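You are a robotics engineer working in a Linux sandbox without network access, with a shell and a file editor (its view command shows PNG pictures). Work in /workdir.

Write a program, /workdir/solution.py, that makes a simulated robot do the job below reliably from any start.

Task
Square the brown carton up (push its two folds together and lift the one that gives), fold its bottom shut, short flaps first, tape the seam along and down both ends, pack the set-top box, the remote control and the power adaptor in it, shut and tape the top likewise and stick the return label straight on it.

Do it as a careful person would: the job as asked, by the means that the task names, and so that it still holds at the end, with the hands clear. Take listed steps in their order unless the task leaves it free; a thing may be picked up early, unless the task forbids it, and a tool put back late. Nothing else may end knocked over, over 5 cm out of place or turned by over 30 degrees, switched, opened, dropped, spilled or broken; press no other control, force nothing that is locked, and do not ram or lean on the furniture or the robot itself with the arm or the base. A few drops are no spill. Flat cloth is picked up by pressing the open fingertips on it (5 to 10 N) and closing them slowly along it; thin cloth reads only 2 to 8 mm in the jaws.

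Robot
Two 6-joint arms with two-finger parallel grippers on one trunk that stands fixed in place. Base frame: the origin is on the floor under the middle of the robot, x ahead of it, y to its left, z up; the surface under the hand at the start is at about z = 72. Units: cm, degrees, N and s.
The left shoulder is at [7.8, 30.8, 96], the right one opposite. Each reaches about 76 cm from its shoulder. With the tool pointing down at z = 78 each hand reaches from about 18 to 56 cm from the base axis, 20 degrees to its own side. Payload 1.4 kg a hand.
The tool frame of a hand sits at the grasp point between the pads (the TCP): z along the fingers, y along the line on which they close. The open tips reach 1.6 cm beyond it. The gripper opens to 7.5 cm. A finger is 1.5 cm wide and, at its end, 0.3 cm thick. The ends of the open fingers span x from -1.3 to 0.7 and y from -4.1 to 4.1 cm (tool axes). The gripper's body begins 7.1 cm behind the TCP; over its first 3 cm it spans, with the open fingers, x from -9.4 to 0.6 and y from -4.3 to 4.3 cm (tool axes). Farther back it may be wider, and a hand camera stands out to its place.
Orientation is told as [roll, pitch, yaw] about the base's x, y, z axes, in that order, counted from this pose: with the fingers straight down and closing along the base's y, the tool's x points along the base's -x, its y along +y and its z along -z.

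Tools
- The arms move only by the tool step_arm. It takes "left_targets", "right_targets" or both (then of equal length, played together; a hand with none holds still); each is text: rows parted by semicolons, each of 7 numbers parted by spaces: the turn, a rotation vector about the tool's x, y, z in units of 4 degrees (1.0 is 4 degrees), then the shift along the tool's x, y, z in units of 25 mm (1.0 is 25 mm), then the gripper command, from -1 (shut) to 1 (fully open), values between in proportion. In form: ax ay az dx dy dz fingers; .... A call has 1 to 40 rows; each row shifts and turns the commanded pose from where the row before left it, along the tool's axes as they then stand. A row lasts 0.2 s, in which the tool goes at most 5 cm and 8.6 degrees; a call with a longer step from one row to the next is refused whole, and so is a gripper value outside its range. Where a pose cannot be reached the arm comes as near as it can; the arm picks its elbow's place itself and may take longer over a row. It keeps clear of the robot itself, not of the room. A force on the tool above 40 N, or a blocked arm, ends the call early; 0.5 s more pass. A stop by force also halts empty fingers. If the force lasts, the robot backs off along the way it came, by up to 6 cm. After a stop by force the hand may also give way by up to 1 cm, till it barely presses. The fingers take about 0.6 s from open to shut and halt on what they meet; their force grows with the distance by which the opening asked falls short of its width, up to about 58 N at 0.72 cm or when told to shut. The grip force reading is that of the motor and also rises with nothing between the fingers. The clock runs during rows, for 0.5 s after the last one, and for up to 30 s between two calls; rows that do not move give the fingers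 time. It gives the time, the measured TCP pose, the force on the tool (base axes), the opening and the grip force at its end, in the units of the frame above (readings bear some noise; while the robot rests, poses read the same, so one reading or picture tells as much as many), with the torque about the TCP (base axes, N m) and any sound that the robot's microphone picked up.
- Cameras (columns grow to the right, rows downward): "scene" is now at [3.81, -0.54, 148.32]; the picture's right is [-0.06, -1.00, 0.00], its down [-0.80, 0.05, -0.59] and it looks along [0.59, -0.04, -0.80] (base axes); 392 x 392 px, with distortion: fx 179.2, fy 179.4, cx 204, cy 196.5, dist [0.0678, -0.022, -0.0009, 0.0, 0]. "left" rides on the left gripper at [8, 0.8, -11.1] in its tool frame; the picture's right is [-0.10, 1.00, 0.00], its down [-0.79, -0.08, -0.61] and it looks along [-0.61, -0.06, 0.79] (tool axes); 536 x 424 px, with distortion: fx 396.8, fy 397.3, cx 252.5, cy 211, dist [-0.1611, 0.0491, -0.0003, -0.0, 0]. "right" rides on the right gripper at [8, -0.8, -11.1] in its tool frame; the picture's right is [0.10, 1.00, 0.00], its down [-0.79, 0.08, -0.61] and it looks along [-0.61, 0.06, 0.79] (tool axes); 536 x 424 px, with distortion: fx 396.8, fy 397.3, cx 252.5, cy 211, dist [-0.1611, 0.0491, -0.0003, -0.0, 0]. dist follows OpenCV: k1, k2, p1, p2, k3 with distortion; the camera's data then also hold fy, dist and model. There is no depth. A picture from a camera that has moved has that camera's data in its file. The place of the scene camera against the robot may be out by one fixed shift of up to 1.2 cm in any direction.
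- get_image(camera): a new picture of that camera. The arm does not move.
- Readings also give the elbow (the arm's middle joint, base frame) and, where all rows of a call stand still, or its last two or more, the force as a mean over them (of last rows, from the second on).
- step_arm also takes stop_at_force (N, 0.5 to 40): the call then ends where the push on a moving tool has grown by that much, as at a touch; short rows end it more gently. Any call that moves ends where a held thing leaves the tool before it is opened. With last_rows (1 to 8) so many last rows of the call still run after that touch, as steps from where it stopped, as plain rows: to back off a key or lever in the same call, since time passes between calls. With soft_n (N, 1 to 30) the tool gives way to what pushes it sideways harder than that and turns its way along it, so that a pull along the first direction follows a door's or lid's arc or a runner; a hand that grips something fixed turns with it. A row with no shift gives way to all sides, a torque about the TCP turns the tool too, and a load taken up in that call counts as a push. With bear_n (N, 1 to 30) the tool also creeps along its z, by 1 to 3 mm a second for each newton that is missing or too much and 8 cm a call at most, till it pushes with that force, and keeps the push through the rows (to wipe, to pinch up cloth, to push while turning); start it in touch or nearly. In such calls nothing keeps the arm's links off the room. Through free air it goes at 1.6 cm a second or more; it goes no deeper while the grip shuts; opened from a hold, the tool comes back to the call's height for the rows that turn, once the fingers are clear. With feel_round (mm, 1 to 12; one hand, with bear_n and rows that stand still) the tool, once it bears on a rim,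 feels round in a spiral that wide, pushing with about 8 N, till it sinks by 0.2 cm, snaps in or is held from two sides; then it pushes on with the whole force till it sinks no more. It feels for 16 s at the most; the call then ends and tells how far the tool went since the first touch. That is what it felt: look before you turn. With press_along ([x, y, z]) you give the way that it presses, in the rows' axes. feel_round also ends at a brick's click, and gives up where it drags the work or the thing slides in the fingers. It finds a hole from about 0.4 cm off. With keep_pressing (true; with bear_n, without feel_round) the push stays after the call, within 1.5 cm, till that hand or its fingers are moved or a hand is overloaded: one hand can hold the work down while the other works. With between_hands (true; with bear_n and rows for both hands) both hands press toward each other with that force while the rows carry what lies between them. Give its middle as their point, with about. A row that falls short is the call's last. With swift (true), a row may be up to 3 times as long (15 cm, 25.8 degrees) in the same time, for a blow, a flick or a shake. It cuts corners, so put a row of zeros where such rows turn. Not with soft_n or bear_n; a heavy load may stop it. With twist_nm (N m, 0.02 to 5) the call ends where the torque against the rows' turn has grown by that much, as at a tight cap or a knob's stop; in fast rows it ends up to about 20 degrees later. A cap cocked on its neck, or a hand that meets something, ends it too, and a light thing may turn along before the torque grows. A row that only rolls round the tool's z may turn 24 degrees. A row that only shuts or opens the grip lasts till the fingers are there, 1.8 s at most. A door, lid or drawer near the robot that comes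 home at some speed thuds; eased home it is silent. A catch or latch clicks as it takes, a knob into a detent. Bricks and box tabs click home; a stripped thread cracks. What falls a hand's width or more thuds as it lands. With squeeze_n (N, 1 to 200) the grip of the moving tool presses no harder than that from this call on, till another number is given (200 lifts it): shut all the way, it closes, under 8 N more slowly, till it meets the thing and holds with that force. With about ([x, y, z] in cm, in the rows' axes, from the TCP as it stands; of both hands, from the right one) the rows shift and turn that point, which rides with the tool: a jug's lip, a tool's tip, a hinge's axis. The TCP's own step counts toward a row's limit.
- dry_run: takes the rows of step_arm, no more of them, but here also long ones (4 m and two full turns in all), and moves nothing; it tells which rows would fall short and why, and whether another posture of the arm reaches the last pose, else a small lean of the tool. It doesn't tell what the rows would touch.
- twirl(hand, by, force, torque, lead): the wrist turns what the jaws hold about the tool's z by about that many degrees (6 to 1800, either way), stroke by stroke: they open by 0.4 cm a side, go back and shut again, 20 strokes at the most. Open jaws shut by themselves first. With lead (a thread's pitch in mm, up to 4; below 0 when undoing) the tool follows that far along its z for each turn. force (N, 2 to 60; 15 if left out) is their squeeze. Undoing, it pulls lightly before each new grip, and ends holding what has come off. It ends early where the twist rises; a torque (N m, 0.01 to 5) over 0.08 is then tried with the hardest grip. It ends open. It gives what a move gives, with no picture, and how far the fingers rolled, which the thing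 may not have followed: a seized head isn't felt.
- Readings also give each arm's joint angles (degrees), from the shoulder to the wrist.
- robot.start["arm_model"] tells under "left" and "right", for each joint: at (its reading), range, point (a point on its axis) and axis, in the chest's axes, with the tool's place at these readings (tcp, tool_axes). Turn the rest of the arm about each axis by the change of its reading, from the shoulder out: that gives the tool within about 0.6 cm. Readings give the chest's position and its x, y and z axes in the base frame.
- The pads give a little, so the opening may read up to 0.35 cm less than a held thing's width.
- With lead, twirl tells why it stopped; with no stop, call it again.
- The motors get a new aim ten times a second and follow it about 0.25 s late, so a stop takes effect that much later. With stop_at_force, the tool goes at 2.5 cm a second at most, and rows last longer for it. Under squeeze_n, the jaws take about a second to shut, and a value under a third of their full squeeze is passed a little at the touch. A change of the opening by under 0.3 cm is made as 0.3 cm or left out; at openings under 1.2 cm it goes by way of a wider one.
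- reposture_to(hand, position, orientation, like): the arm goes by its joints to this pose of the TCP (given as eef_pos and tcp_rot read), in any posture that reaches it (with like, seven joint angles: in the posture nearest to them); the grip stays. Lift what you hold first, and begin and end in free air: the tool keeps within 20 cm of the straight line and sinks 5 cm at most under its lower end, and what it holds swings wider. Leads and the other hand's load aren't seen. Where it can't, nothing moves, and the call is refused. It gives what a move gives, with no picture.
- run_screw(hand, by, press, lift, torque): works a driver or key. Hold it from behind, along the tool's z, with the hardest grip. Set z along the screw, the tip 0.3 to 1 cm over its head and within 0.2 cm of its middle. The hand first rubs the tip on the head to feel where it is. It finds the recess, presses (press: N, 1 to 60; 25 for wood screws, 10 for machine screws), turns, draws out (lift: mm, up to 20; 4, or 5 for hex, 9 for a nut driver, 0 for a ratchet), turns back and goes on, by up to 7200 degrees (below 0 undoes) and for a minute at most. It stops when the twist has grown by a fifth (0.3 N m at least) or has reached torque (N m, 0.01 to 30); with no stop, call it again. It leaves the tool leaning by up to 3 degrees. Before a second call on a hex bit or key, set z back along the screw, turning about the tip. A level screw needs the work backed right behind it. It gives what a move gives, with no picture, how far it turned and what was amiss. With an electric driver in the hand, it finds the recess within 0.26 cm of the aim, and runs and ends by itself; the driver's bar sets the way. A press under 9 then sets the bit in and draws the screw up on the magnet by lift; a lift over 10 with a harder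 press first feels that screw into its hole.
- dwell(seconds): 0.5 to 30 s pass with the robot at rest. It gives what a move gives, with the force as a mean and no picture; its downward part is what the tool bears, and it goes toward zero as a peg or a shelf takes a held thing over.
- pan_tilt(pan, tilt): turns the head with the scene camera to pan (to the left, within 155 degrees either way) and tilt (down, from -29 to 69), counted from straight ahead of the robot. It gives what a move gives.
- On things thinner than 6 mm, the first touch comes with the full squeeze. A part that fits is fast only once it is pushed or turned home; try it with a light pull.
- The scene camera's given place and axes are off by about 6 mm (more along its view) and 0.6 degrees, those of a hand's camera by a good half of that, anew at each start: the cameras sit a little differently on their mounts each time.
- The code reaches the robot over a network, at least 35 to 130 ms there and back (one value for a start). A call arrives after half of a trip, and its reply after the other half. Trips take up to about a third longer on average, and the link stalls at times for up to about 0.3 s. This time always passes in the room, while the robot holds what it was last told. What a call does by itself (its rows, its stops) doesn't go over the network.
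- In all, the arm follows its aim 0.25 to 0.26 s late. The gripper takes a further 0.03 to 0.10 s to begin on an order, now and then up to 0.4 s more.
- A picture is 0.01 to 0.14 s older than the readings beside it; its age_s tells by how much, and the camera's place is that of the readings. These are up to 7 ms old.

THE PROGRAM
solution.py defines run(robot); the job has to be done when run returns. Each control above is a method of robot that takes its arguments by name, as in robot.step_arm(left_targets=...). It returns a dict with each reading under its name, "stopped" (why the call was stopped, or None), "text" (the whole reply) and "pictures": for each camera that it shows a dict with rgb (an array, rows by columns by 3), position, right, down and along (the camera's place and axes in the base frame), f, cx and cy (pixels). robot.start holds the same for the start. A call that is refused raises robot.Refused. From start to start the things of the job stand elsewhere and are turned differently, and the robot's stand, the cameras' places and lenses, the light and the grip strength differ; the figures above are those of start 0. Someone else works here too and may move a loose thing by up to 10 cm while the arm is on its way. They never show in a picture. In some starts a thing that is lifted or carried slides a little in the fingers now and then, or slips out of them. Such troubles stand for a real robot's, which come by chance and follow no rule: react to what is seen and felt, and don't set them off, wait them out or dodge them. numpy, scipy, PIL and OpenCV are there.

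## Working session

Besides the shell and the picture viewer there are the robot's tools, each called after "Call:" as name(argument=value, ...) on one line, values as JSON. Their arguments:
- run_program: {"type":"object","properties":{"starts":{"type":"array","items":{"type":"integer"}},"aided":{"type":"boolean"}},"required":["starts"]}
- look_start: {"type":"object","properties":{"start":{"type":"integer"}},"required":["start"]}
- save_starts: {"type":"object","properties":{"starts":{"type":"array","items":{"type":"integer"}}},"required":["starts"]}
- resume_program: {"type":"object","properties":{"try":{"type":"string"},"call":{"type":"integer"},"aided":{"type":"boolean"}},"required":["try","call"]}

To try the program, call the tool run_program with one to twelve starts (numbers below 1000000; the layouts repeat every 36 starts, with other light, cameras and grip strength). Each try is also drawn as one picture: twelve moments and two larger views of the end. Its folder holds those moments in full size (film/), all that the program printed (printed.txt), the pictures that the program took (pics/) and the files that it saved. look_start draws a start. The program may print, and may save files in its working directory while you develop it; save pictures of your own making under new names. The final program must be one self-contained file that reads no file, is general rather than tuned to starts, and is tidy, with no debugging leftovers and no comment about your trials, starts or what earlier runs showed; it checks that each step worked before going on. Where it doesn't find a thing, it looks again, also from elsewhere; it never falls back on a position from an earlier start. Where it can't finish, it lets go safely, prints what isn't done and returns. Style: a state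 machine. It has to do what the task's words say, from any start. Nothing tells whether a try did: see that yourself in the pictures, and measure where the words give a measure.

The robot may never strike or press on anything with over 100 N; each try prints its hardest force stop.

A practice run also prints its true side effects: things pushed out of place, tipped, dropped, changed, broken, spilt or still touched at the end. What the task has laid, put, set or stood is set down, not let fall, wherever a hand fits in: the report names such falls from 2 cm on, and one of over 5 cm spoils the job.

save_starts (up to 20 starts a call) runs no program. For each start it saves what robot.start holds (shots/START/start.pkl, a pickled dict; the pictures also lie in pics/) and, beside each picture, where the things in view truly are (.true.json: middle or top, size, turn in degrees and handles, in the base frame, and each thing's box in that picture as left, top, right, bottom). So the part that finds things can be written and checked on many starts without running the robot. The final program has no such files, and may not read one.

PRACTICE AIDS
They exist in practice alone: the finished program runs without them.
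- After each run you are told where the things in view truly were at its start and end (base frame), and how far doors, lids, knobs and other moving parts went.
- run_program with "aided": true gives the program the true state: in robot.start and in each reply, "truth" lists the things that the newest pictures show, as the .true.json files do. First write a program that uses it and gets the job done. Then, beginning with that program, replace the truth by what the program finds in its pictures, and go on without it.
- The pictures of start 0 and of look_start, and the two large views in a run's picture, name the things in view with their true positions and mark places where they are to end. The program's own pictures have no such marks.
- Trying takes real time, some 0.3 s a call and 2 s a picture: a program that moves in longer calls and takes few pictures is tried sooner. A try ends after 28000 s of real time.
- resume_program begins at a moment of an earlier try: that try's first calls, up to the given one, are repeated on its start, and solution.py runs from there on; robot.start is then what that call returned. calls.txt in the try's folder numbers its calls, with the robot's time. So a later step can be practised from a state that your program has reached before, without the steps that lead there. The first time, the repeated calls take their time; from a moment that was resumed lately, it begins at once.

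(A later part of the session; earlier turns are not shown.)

Call:
resume_program(try="068_start14", call=330, aided=true)

```text
start 14: the program ran to its end; ended at 865 s after 175 calls; force stops 0; side effects: none; picture: runs/070_start14/film.png
truly, at the start (base frame, cm): brown carton middle [41.0, -13.4, 72.2], turned -88.0 degrees; set-top box middle [30.5, 11.8, 73.4], turned 117.0 degrees; brown carton inside top [36.8, -13.5, 79.8], turned -88.0 degrees; remote control middle [44.9, 20.1, 73.0], turned 17.0 degrees; power adaptor middle [47.5, 6.9, 73.5], turned 150.0 degrees; return label middle [62.3, 10.9, 79.5], turned -73.0 degrees; brown carton front bottom flap middle [32.3, -13.7, 72.2], turned to 0.0 degrees (shut 90.0, open 0.0); brown carton left bottom flap middle [32.6, -10.2, 72.8], turned to 0.0 degrees (shut 90.0, open 0.0); brown carton left wall middle [40.8, -9.9, 72.8], turned to 2.0 degrees (shut 90.0, open 0.0); brown carton back bottom flap middle [32.9, -28.7, 73.1], turned to 0.0 degrees (shut 90.0, open 0.0); brown carton back wall middle [41.6, -28.4, 73.1], turned to 178.0 degrees (shut 90.0, open 0.0); brown carton front top flap middle [49.6, -13.0, 72.2], turned to 0.0 degrees (shut 90.0, open 0.0); brown carton left top flap middle [49.1, -9.5, 72.8], turned to 0.0 degrees (shut 90.0, open 0.0); brown carton back top flap middle [50.2, -28.0, 73.1], turned to 0.0 degrees (shut 90.0, open 0.0); blue tape gun middle [51.7, -46.1, 74.9], turned -2.0 degrees; label feeder middle [65.4, 11.8, 75.7], turned -73.0 degrees
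truly, at the end (base frame, cm): brown carton middle [52.3, -10.3, 77.0], turned -53.0 degrees; power adaptor middle [44.4, -16.8, 77.0], turned 128.0 degrees; return label middle [62.3, 10.9, 79.5], turned -73.0 degrees; blue tape gun middle [53.0, -46.5, 74.9], turned -5.0 degrees; brown carton right wall middle [53.1, -24.0, 77.0], turned to 88.7 degrees (shut 90.0, open 0.0); brown carton right top flap middle [50.7, -21.0, 81.4], turned to 89.9 degrees (shut 90.0, open 0.0); brown carton back wall middle [40.3, -19.9, 77.0], turned to 91.3 degrees (shut 90.0, open 0.0); brown carton back top flap middle [43.3, -17.6, 81.8], turned to 90.1 degrees (shut 90.0, open 0.0); brown carton front top flap middle [49.2, -12.6, 81.8], turned to 90.3 degrees (shut 90.0, open 0.0); brown carton left top flap middle [41.8, -9.2, 81.4], turned to 90.4 degrees (shut 90.0, open 0.0); sealing ring middle [74.3, -74.8, 72.4], turned 90.0 degrees; carton leaflet middle [79.7, -23.5, 85.3], turned -90.0 degrees; brown carton left wall middle [39.4, -6.3, 77.0], turned to 88.7 degrees (shut 90.0, open 0.0)
truly, parts that move: brown carton front bottom flap turns from 90 (shut) to 0 (open) degrees: 0 at the start, 0 to 90.1 on the way, 90 at the end; brown carton left bottom flap turns from 90 (shut) to 0 (open) degrees: 0 at the start, 0 to 89.8 on the way, 89.7 at the end; brown carton left wall turns from 90 (shut) to 0 (open) degrees: 2 at the start, 2 to 88.7 on the way, 88.7 at the end; brown carton back bottom flap turns from 90 (shut) to 0 (open) degrees: 0 at the start, 0 to 90 on the way, 90 at the end; brown carton back wall turns from 90 (shut) to 0 (open) degrees: 178 at the start, 91.3 to 178 on the way, 91.3 at the end; brown carton front top flap turns from 90 (shut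) to 0 (open) degrees: 0 at the start, 0 to 90.3 on the way, 90.3 at the end; brown carton left top flap turns from 90 (shut) to 0 (open) degrees: 0 at the start, -1.4 to 149.1 on the way, 90.4 at the end; brown carton back top flap turns from 90 (shut) to 0 (open) degrees: 0 at the start, -0.5 to 90.3 on the way, 90.1 at the end
330 pack: T3 @44,-14,95 e[0.5 0.6 0.2 0.3] w88/90 f-1,-0,0,-0 set[-2.6 -3.3 2.1 3] rem[0.1 3.2 1.7 -2] pow[-0.8 -3.0 5.0 0]
376 pack: T3 @44,-14,95 e[0.5 0.6 0.2 0.3] w88/90 f-1,-0,0,-0 set[-2.6 -3.3 2.1 3] rem[0.1 3.2 1.7 -2] pow[-0.8 -3.0 5.0 0]
376 fold_short: T3 @44,-15,96 e[0.1 0.4 0.2 1.0] w88/90 f-,85,-,0
400 fold_long: T3 @45,-15,126 e[-0.1 0.1 0.2 -1.3] w89/90 f-,88,-,53
  #461 heard: rip, snap, rip, rip
  #462 heard: rip, rip, rip, rip
  #469 heard: rip, rip, rip
  #470 heard: rip, snap, rip
  #471 heard: snap
436 tape: T3 @46,-15,128 e[-0.3 0.6 0.2 0.5] w89/90 f-,90,-,90
483 return_gun: T3 @46,-15,129 e[-0.1 0.3 0.2 1.0] w89/90 f90,90,90,90
```

```bash
cd /workdir && ls && cat parts && wc -l src/*.py && ls runs | tail -5 && ls runs/070_start14 && cat mk.sh
```

```text
cal.py
cal2.py
cal3.py
cal4.py
clr.py
crop.py
ed.py
ex
fake.py
g1.py
id.py
kfit.py
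kin0.py
last.sh
lay.py
lay2.py
layouts.pkl
mk.sh
mont.py
off.py
old
parts
pics
r1.py
r2.py
runs
s1.py
s2.py
s3.py
shots
solution.py
src
start0
summ.py
t_dry.py
t_find.py
t_ik.py
t_plan.py
tab.py
tipcrop.py
v
core body arms cam things eyes bench ways plans moves job
   154 src/arms.py
   114 src/bench.py
   129 src/body.py
   208 src/cam.py
   237 src/core.py
    95 src/dev.py
   117 src/eyes.py
   253 src/job.py
   185 src/moves.py
   150 src/plans.py
   298 src/things.py
   148 src/ways.py
  2088 total
066_start14
067_start14
068_start14
069_start14
070_start14
calls.txt
film
film.png
mark_330.pkl
mark_376.pkl
mark_400.pkl
mark_436.pkl
mark_483.pkl
mark_505.pkl
pics
printed.txt
solution.py
#!/bin/bash
# mk.sh 'python lines' [runs/DIR:call ...]
(for f in $(cat parts) dev; do cat src/$f.py; done; [ -f ex/cur.py ] && cat ex/cur.py; echo "$1") > solution.py; shift
for m in "$@"; do d=$(ls -d runs/${m%%:*}); n=${m##*:}; t=$(grep "^$n " $d/calls.txt | cut -d" " -f2); echo "RESUME.append(($t, $n, '$(base64 -w0 $d/mark_$n.pkl)'))" >> solution.py; done
python -c "import ast;ast.parse(open('solution.py').read())"
```

```bash
cd /workdir && cat src/core.py src/body.py src/arms.py
```

```text
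"""Erects, fills, tapes and labels a carton with two soft arms. Units: cm, degrees, N."""
import copy
import functools
import itertools
import math

import cv2
import numpy as np
from scipy.optimize import least_squares
from scipy.sparse.csgraph import dijkstra
from scipy.spatial.distance import cdist
from scipy.spatial.transform import Rotation

# ---------------------------------------------------------------- geometry

X, Y, Z = np.eye(3)
DOWN = np.diag([-1.0, 1.0, -1.0])
TABLE = 72.0


class Trouble(Exception):
    """A step did not come out as it should."""


def vec(*values):
    return np.array(values, float)


def norm(v):
    return math.sqrt(np.dot(v, v))


def unit(v):
    return np.asarray(v, float) / (norm(v) + 1e-12)


def level(v, z=0.0):
    return vec(v[0], v[1], z)


def wrap(angle, period=360.0):
    return (angle + period / 2) % period - period / 2


def heading(angle):
    return vec(math.cos(math.radians(angle)), math.sin(math.radians(angle)), 0)


def bearing(v):
    return math.degrees(math.atan2(v[1], v[0]))


def from_rotvec(v):
    return cv2.Rodrigues(np.radians(v))[0]


def rotvec(R):
    return np.degrees(Rotation.from_matrix(R).as_rotvec())


def turn(axis, angle):
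    return from_rotvec(unit(axis) * angle)


def axes(z, x):
    """Tool frame with the fingers along z and the camera's side towards x."""
    z = unit(z)
    x = unit(np.asarray(x, float) - np.dot(x, z) * z)
    return np.column_stack([x, np.cross(z, x), z])


def leaning(out, angle, side=X, side_angle=0.0):
    """The way of fingers that point down, with the wrist leant towards out and towards side."""
    return unit(-Z - math.tan(math.radians(angle)) * out - math.tan(math.radians(side_angle)) * side)


def best_of(options, scores, enough=np.inf):
    """The option whose worst score is highest, and that score; scores(option) yields them one by one."""
    best, top = None, -np.inf
    for option in options:
        worst = np.inf
        for score in scores(option):
            worst = min(worst, score)
            if worst <= top:
                break
        if worst > top:
            best, top = option, worst
            if top >= enough:
                break
    return best, top


class Block:
    """A box in the room: its middle, axes and size."""

    CORNERS = np.array(list(itertools.product((-0.5, 0.5), repeat=3)))
    FACES = [(0, 1, 3, 2), (4, 5, 7, 6), (0, 1, 5, 4), (2, 3, 7, 6), (0, 2, 6, 4), (1, 3, 7, 5)]

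    def __init__(self, centre, size, R=np.eye(3)):
        self.centre, self.size, self.R = np.asarray(centre, float), np.asarray(size, float), R
        self.planes = np.column_stack([R.T, -R.T @ self.centre])

    @classmethod
    def between(cls, low, high):
        return cls(np.add(low, high) / 2, np.subtract(high, low))

    @property
    def yaw(self):
        return bearing(self.R[:, 0])

    def placed(self, origin, R):
        return Block(origin + R @ self.centre, self.size, R @ self.R)

    def faces(self):
        return (self.centre + (self.CORNERS * self.size) @ self.R.T)[self.FACES, :]

    def balls(self, step=2.0):
        """Points on the faces, as balls of no radius."""
        grid = np.array(list(itertools.product(*[np.linspace(-0.5, 0.5, max(2, round(s / step) + 1)) for s in self.size])))
        points = self.centre + (grid[np.abs(grid).max(1) > 0.499] * self.size) @ self.R.T
        return np.c_[points, np.zeros(len(points))]


def gaps(balls, blocks):
    """How far each ball (x, y, z, radius) lies outside each block."""
    x, y, z = (np.abs(np.array([block.planes for block in blocks]) @ np.vstack([balls[:, :3].T, np.ones(len(balls))]))
               - np.array([block.size for block in blocks])[..., None] / 2).transpose(1, 0, 2)
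    inside = np.maximum(np.maximum(x, y), z)
    return np.where(inside < 0, inside, np.sqrt(np.maximum(x, 0) ** 2 + np.maximum(y, 0) ** 2 + np.maximum(z, 0) ** 2)) - balls[:, 3]


def placed(balls, origin, R):
    moved = balls.copy()
    moved[:, :3] = origin + balls[:, :3] @ R.T
    return moved


def clearance(balls, blocks):
    return float(gaps(balls, blocks).min()) if len(blocks) else 99.0


def apart(a, b):
    return float((cdist(a[:, :3], b[:, :3]) - a[:, 3:] - b[:, 3]).min())


# ---------------------------------------------------------------- the arms' build

SIDE = {"left": 1.0, "right": -1.0}
OTHER = {"left": "right", "right": "left"}
LIMITS = np.array([[-148, 173], [-88, 118], [2, 175], [-88, 88], [2, 178], [-118, 118]], float)
SHOULDER = vec(6, -30, 96)
MIRROR = np.diag([1.0, -1.0, 1.0])
TOOL_ZERO = np.array([[1.0, 0, 0], [0, 0, 1], [0, -1, 0]])
UPPER_ARM, FOREARM, WRIST = 26.4, math.hypot(6.0, 24.5), 7.4
FOREARM_BEND = math.degrees(math.atan2(6.0, 24.5))
TIP = vec(-0.3, 0, 1.6)


def shoulder(hand):
    return SHOULDER * (1, -SIDE[hand], 1)


def solve_arm(hand, p, R):
    """The six joint angles of a pose and their least margin to a limit in degrees (below 0: out of reach)."""
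    if hand == "left":
        p, R = MIRROR @ p, MIRROR @ R @ MIRROR
    w = p - 16.63 * R[:, 2] - 4.4 * R[:, 0] - SHOULDER
    swing = math.atan2(w[1], w[0])
    c, s = math.cos(swing), math.sin(swing)
    M = np.array([[c, s, 0], [-s, c, 0], [0, 0, 1]]) @ R @ TOOL_ZERO.T
    pitch = math.atan2(M[0, 1], M[2, 1])
    r, h = math.hypot(w[0], w[1]) - 2.0 - WRIST * math.sin(pitch), w[2] - WRIST * math.cos(pitch)
    d = math.hypot(r, h)
    bend = math.acos(max(-1.0, min(1.0, (d * d - UPPER_ARM ** 2 - FOREARM ** 2) / (2 * UPPER_ARM * FOREARM))))
    lift = math.degrees(math.atan2(r, h) - math.atan2(FOREARM * math.sin(bend), UPPER_ARM + FOREARM * math.cos(bend)))
    elbow = math.degrees(bend) + FOREARM_BEND
    q = vec(math.degrees(swing), lift, elbow, wrap(math.degrees(pitch) - lift - elbow),
            math.degrees(math.acos(max(-1.0, min(1.0, M[1, 1])))), math.degrees(math.atan2(M[1, 0], -M[1, 2])))
    return q, float(min((q - LIMITS[:, 0]).min(), (LIMITS[:, 1] - q).min(), 6.0 * (UPPER_ARM + FOREARM - d)))


def arm_joints(hand, q):
    """Where the shoulder, the elbow, its outer corner and the two wrist joints lie."""
    swing, a, b, c = np.radians((q[0], q[1], q[1] + q[2], q[1] + q[2] + q[3]))
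    r, h = np.cumsum([(2.0, 0.0), (UPPER_ARM * math.sin(a), UPPER_ARM * math.cos(a)), (-6 * math.cos(b), 6 * math.sin(b)),
                      (24.5 * math.sin(b), 24.5 * math.cos(b)), (WRIST * math.sin(c), WRIST * math.cos(c))], 0).T
    return shoulder(hand) + np.column_stack([r * math.cos(swing), -SIDE[hand] * r * math.sin(swing), h])


def arm_pose(hand, q):
    """Pose of the TCP at these joint angles."""
    R = turn(Z, q[0]) @ turn(Y, q[1] + q[2] + q[3]) @ turn(X, q[4]) @ turn(Y, q[5]) @ TOOL_ZERO
    if hand == "left":
        R = MIRROR @ R @ MIRROR
    return arm_joints(hand, q)[-1] + 16.63 * R[:, 2] + 4.4 * R[:, 0], R


def jacobian(hand, q):
    """Shift (cm) and turn (degrees) of the TCP for each degree of each joint."""
    p, R = arm_pose(hand, q)
    moved = [arm_pose(hand, q + 0.01 * e) for e in np.eye(6)]
    return np.array([np.r_[p2 - p, rotvec(R2 @ R.T)] for p2, R2 in moved]).T / 0.01


class Aim:
    """A pose for the TCP, the opening of the jaws, and the push to give at a point of the tool."""

    def __init__(self, p, R, gap=None, push=(0, 0, 0), at=TIP):
        self.p, self.R, self.gap = np.asarray(p, float), R, gap
        self.push, self.at = np.asarray(push, float), np.asarray(at, float)

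    @property
    def tip(self):
        return self.p + self.R @ TIP

    @property
    def point(self):
        return self.p + self.R @ self.at

    def but(self, shift=(0, 0, 0), gap=None, push=None):
        return Aim(self.p + shift, self.R, self.gap if gap is None else gap, self.push if push is None else push, self.at)

    def slack(self, shift=(0, 0, 0), gap=None):
        return self.but(shift, gap, (0, 0, 0))

    def towards(self, other, share):
        R = self.R @ from_rotvec(share * rotvec(self.R.T @ other.R))
        p = (1 - share) * (self.p + self.R @ other.at) + share * other.point - R @ other.at
        return Aim(p, R, other.gap, (1 - share) * self.push + share * other.push, other.at)


def tip_at(point, R, gap=0.0, push=(0, 0, 0)):
    return Aim(np.asarray(point, float) - R @ TIP, R, gap, push)


def margin(hand, aim):
    return solve_arm(hand, aim.p, aim.R)[1]


# ---------------------------------------------------------------- room for the arms

def finger_balls():
    depth = np.arange(0, 7.4, 1.2)
    back, thick = np.interp(depth, (0, 5.5, 7.3), (-1.2, -4.5, -9)), np.interp(depth, (0, 2, 7), (0.3, 0.7, 3))
    return np.array([(x, y, 1.6 - d, 0) for d, b, t in zip(depth, back, thick)
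                     for x in np.linspace(b, 0.7, round((0.7 - b) / 2) + 1) for y in (0, t)])


FINGER = finger_balls()
PALM = Block.between((-9.4, -5, -10), (0.6, 5, -7.1)).balls(3.0)
HAND_BODY = np.r_[PALM, Block.between((6.7, -2, -12.6), (9.5, 2, -9.8)).balls(3.0),
                  np.linspace((-4.4, 0, -13, 3.8), (-4.4, 0, -17, 3.8), 2), np.linspace((0, 0, -16, 0.5), (6, 0, -12.5, 0.5), 4)]
LINK_RADIUS = 4.2
LINK_SHARES = np.r_[np.linspace(*np.eye(5)[:2], 5)[2:], np.linspace(*np.eye(5)[2:4], 6), np.eye(5)[4:]]
LEVERS = np.radians((55, 55, 42, 24, 20, 12))
STAND = Block.between((-30, -50, 0), (16.5, 50, 85.5))
TRUNK = [Block((0, y, 96), (27, 17, 30)) for y in (-30, 30)] + [Block((0, 0, 120), (12, 14, 80))]
TABLE_TOP = Block.between((-200, -200, 0), (200, 200, TABLE))
NOTHING = np.zeros((0, 4))


@functools.lru_cache(64)
def hand_outline(gap, skip):
    finger = FINGER[FINGER[:, 2] <= 1.6 - skip] + (0, gap / 2, 0, 0)
    return np.concatenate([finger, finger * (1, -1, 1, 1), HAND_BODY])


def hand_balls(aim, skip=0.0, held=NOTHING):
    """Outline of a hand and of what it holds, without the last centimetres of its fingers."""
    return placed(np.concatenate([hand_outline(round(aim.gap or 0.0, 1), skip), held]), aim.p, aim.R)


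def link_balls(hand, q):
    return np.column_stack([LINK_SHARES @ arm_joints(hand, q), np.full(len(LINK_SHARES), LINK_RADIUS)])


def arm_balls(hand, aim, held=NOTHING):
    return np.concatenate([hand_balls(aim, held=held), link_balls(hand, solve_arm(hand, aim.p, aim.R)[0])])


def room(hand, aim, blocks, touched=(), held=NOTHING, other=None):
    """What a pose has to spare: from the joints' limits, from things, from the other arm and, beyond the
    fingertips, from what they touch."""
    q, reach = solve_arm(hand, aim.p, aim.R)
    spare = min(reach / 5 - 0.4, 2.5)
    if spare < -0.4:
        return spare - 3
    own, links = hand_balls(aim, held=held), link_balls(hand, q)
    whole = np.concatenate([own, links])
    spare = min(spare, clearance(own, TRUNK), clearance(whole, [STAND, *blocks]) - 0.3)
    if spare > -1 and len(touched):
        balls = np.concatenate([hand_balls(aim, 2.0), links])
        scale = 8 / np.minimum(np.abs((balls[:, :3] - aim.tip) @ aim.R[:, 2]) + (balls[:, 3] > 0) * 8 + 0.1, 8)
        spare = min(spare, (gaps(balls, touched) * scale).min())
    if spare > -1 and other is not None:
        spare = min(spare, apart(whole, other) - 1.5)
    return float(spare)


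def postures(hand, point, tilts=range(0, 76, 8), rolls=(0, 45, -45, 90, -90)):
    """Tool frames for a hand at a point: every lean of the fingers, with a few rolls about them."""
    back = unit(level(shoulder(hand) - point))
    upright = axes(-Z, back)
    for tilt in tilts:
        for way in np.arange(0, 360, max(12, 500 / (tilt + 1))):
            leaning = turn(turn(Z, way) @ np.cross(Z, back), tilt) @ upright
            for roll in rolls:
                yield leaning @ turn(Z, roll)


def rest_aim(hand):
    """Beside the table, out of the head camera's sight."""
    return Aim(*arm_pose(hand, vec(-48, 8, 98, 72, 90, 0)))


def find_way(hand, start, goal, spare):
    """Joint angles to swing through from one aim to another; spare(aim) tells the room at a pose."""
    ends = [solve_arm(hand, aim.p, aim.R)[0] for aim in (start, goal)]
    tight = [spare(start), spare(goal)]

    def free(q):
        aim = Aim(*arm_pose(hand, q), start.gap)
        need = min(1.8, *(s - 0.3 + 0.06 * np.abs(q - end) @ LEVERS for s, end in zip(tight, ends)))
        return spare(aim) >= need

    def passable(a, b):
        count = math.ceil(np.abs(a - b) @ LEVERS / 3.5) + 1
        return all(free(a + (b - a) * k / count) for k in sorted(range(1, count), key=lambda k: -(k & -k)))

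    if passable(*ends):
        return ends[1:]
    rest = rest_aim(hand)
    seeds = ends + [solve_arm(hand, rest.p, rest.R)[0]]
    for aim, away in itertools.product((start, goal), (5, 11)):
        seeds += [solve_arm(hand, aim.p + away * way, aim.R)[0] for way in (Z, -aim.R[:, 2], unit(Z - aim.R[:, 2]))]
    for q, lift in itertools.product(ends, (5, 30)):
        seeds += [vec(q[0], lift, 85 - lift, 70, *q[4:]), vec(q[0], lift, 85 - lift, 70, 90, q[5] / 2)]
    nodes, known, rng = ends + [q for q in seeds[2:] if free(q)], {}, np.random.default_rng(0)
    for spread in (8, 14, 22, 30):
        guesses = rng.dirichlet(np.full(len(seeds), 0.15), 45) @ seeds + rng.normal(0, spread, (45, 6)) - (0, spread, 0, 0, 0, 0)
        nodes += [q for q in guesses if free(q)]
        cost = cdist(nodes * LEVERS, nodes * LEVERS) + 6
        for (i, j), good in known.items():
            cost[i, j] = cost[j, i] = cost[i, j] * good
        for _ in range(70):
            before, path = dijkstra(cost, indices=0, return_predecessors=True)[1], [1]
            while path[0] > 0:
                path.insert(0, before[path[0]])
            if path[0] < 0:
                break
            for i, j in zip(path, path[1:]):
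                if (i, j) not in known:
                    known[i, j] = passable(nodes[i], nodes[j])
                if not known[i, j]:
                    cost[i, j] = cost[j, i] = 0
                    break
            else:
                return [nodes[i] for i in path[1:]]
    raise Trouble(f"no free way for the {hand} arm")


def arm_parts(hand, aim):
    """The fingers, the palm, the rest of the hand and the links, each a group of balls with a convex outline."""
    balls, n = hand_balls(aim), len(FINGER)
    links = np.r_[[(*shoulder(hand), 5.0)], link_balls(hand, solve_arm(hand, aim.p, aim.R)[0])]
    return np.split(balls, (n, 2 * n, 2 * n + len(PALM))) + [links[k:k + 2] for k in range(len(links) - 1)]


# ---------------------------------------------------------------- moving the arms

STIFFNESS = vec(78, 78, 78, 10, 10, 10)
FRICTION_LAG = vec(0.25, 0.7, 0.5, 0.45, 0.45, 0.4)
SAFE_LOW, SAFE_HIGH = LIMITS[:, 0] + vec(1, 1, 16, 0.7, 3, 1), LIMITS[:, 1] - vec(1, 1, 1, 0.7, 3, 1)
WIDEST = 7.5


class Load:
    """What a hand holds, in its tool frame: outline, weight and centre of mass."""

    def __init__(self, balls=NOTHING, weight=0.0, middle=TIP):
        self.balls, self.weight, self.middle = balls, weight, middle


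class Arms:
    """Moves the soft arms: makes up for the joints' offsets and friction, and bends the command for a wanted push."""

    def __init__(self, robot):
        self.robot, self.reply, self.heard = robot, robot.start, ""
        self.offset = {hand: np.zeros(6) for hand in SIDE}
        self.trim = {hand: np.zeros(6) for hand in SIDE}
        self.load = {hand: Load() for hand in SIDE}
        self.gap = {hand: min(WIDEST, self.opening(hand)) for hand in SIDE}
        self.sent, self.aim, self.lead, self.last_q = {}, {}, {}, {}
        for hand in SIDE:
            self.resync(hand)

    def reading(self, hand):
        R = Rotation.from_euler("xyz", self.reply[hand + "_tcp_rot"], degrees=True).as_matrix() @ DOWN
        return vec(*self.reply[hand + "_eef_pos"]), R

    def angles(self, hand):
        return solve_arm(hand, *self.reading(hand))[0] + self.offset[hand]

    def now(self, hand):
        return Aim(*arm_pose(hand, self.angles(hand)), self.opening(hand), at=self.aim[hand].at if hand in self.aim else TIP)

    def opening(self, hand):
        return float(self.reply[hand + "_opening"])

    def lag(self, hand):
        """How far a pushing hand has stayed short of its aim."""
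        return float((self.aim[hand].point - self.now(hand).point) @ unit(self.aim[hand].push))

    def balls(self, hand):
        return arm_balls(hand, self.now(hand), self.load[hand].balls)

    def resync(self, hand):
        """Takes up the measured pose as the one to go on from."""
        self.sent[hand], self.aim[hand] = self.reading(hand), self.now(hand).but(gap=self.gap[hand])
        self.last_q[hand], self.lead[hand] = self.angles(hand), np.zeros(6)

    def command(self, hand, aim):
        q = np.clip(solve_arm(hand, aim.p, aim.R)[0], SAFE_LOW - 3, SAFE_HIGH + 3)
        self.lead[hand] = np.clip(self.lead[hand] + 2.0 * (q - self.last_q[hand]), -FRICTION_LAG, FRICTION_LAG)
        self.last_q[hand] = q
        bend, load = 0.0, self.load[hand]
        if aim.push.any() or load.weight:
            torque = np.cross(aim.R @ aim.at, aim.push) + np.cross(aim.R @ load.middle, load.weight * Z)
            wrench = 0.01 * np.r_[np.degrees(aim.push + load.weight * Z), torque]
            bend = np.degrees(jacobian(hand, q).T @ wrench / STIFFNESS)
        return arm_pose(hand, np.clip(q - self.offset[hand] + self.lead[hand] + self.trim[hand] + bend, SAFE_LOW, SAFE_HIGH))

    def play(self, steps, **options):
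        """Runs equally long lists of aims; False if the robot stopped early."""
        rows = {hand: [] for hand in steps}
        for aims in zip(*steps.values()):
            goal = {hand: self.command(hand, aim) for hand, aim in zip(steps, aims)}
            parts = max(math.ceil(max(norm(p - self.sent[hand][0]) / 4.8, norm(rotvec(self.sent[hand][1].T @ R)) / 8.3, 0.1))
                        for hand, (p, R) in goal.items())
            for hand, aim in zip(steps, aims):
                (p0, R0), (p, R) = self.sent[hand], goal[hand]
                if aim.gap is not None:
                    self.gap[hand] = aim.gap
                spin = rotvec(R0.T @ R) / parts
                for k in range(parts):
                    shift = (R0 @ from_rotvec(spin * k)).T @ (p - p0) / parts
                    rows[hand].append(" ".join("%.5f" % v for v in (*spin / 4, *shift / 2.5, 2 * self.gap[hand] / WIDEST - 1)))
                self.sent[hand], self.aim[hand] = (p, R), aim.but(gap=self.gap[hand])
        for first in range(0, len(next(iter(rows.values()))), 40):
            targets = {hand + "_targets": "; ".join(r[first:first + 40]) for hand, r in rows.items()}
            self.reply = self.robot.step_arm(**targets, **options)
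            self.heard += "".join(line for line in self.reply["text"].splitlines() if "heard" in line)
            if self.reply["stopped"] or "out of reach" in self.reply["text"]:
                for hand in steps:
                    self.resync(hand)
                return False
        return True

    def move(self, ways, speed=3.0, spin=7.0, hold=0, **options):
        """Straight moves through one or more aims for each hand; speed and spin are those of one row."""
        ways = {hand: way if isinstance(way, list) else [way] for hand, way in ways.items()}
        steps, before = {hand: [] for hand in ways}, dict(self.aim)
        for aims in zip(*ways.values()):
            count = max(math.ceil(max(norm(aim.p - before[hand].p) / speed, norm(rotvec(before[hand].R.T @ aim.R)) / spin,
                                      norm(aim.push - before[hand].push) / 3.0, 0.1)) for hand, aim in zip(ways, aims))
            for hand, aim in zip(ways, aims):
                steps[hand] += [before[hand].towards(aim, k / count) for k in range(1, count + 1)]
                before[hand] = aim
        return self.play({hand: s + s[-1:] * hold for hand, s in steps.items()}, **options)

    def swing_steps(self, hand, way, goal, speed=4.0):
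        """The aims of a move by the joints, with a short halt at each corner."""
        steps, q0 = [], self.last_q[hand]
        for q1 in way:
            poses = [arm_pose(hand, q0 + (q1 - q0) * k / 8) for k in range(9)]
            count = math.ceil(8 / speed * max(max(norm(p1 - p0), norm(rotvec(R0.T @ R1)) / 1.9, 0.01)
                                              for (p0, R0), (p1, R1) in zip(poses, poses[1:])))
            steps += [Aim(*arm_pose(hand, q0 + (q1 - q0) * min(k / count, 1))) for k in range(1, count + 2)]
            q0 = q1
        return steps[:-1] + [goal]

    def settle(self, *hands, tolerance=0.2, tries=3):
        """Corrects what is left between the aims and the measured poses, in free air."""
        for _ in range(tries):
            off = [hand for hand in hands if norm(self.now(hand).point - self.aim[hand].point) > tolerance]
            if not off:
                return
            for hand in off:
                error = np.clip(self.last_q[hand] - self.angles(hand), -3, 3)
                wanted = np.where(np.abs(error) > 0.12, np.sign(error) * FRICTION_LAG, self.lead[hand])
                turned = np.abs(wanted - self.lead[hand]) > FRICTION_LAG
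                self.trim[hand] = np.clip(self.trim[hand] + np.where(turned, 0.6, 0.9) * error, -4, 4)
                self.lead[hand] = np.where(turned, 0.6 * wanted, self.lead[hand])
            self.play({hand: [self.aim[hand]] for hand in off})

    def grip(self, hand, gap, **options):
        return self.play({hand: [self.aim[hand].but(gap=gap)] * 4}, **options)

    def dwell(self, seconds):
        self.reply = self.robot.dwell(seconds=seconds)

    def travel(self, goals, blocks):
        """Swings the hands to their aims, round the blocks and round each other."""
        stands = {hand: self.balls(hand) for hand in SIDE}
        steps = {}
        for hand, goal in goals.items():
            held, other = self.load[hand].balls, stands[OTHER[hand]]
            start = self.aim[hand].but(gap=self.opening(hand))
            way = find_way(hand, start, goal.but(gap=start.gap), lambda aim: room(hand, aim, blocks, held=held, other=other))
            steps[hand] = self.swing_steps(hand, way, goal)
            stands[hand] = arm_balls(hand, goal, held)
        longest = max(map(len, steps.values()))
        together = {hand: s + s[-1:] * (longest - len(s)) for hand, s in steps.items()}
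        if len(steps) == 2 and all(apart(*(arm_balls(hand, together[hand][k], self.load[hand].balls) for hand in SIDE)) > 5
                                   for k in range(0, longest, 2)):
            arrived = self.play(together)
        else:
            arrived = all(self.play({hand: s}) for hand, s in steps.items())
        if not arrived:
            raise Trouble("an arm was stopped on its way")
```

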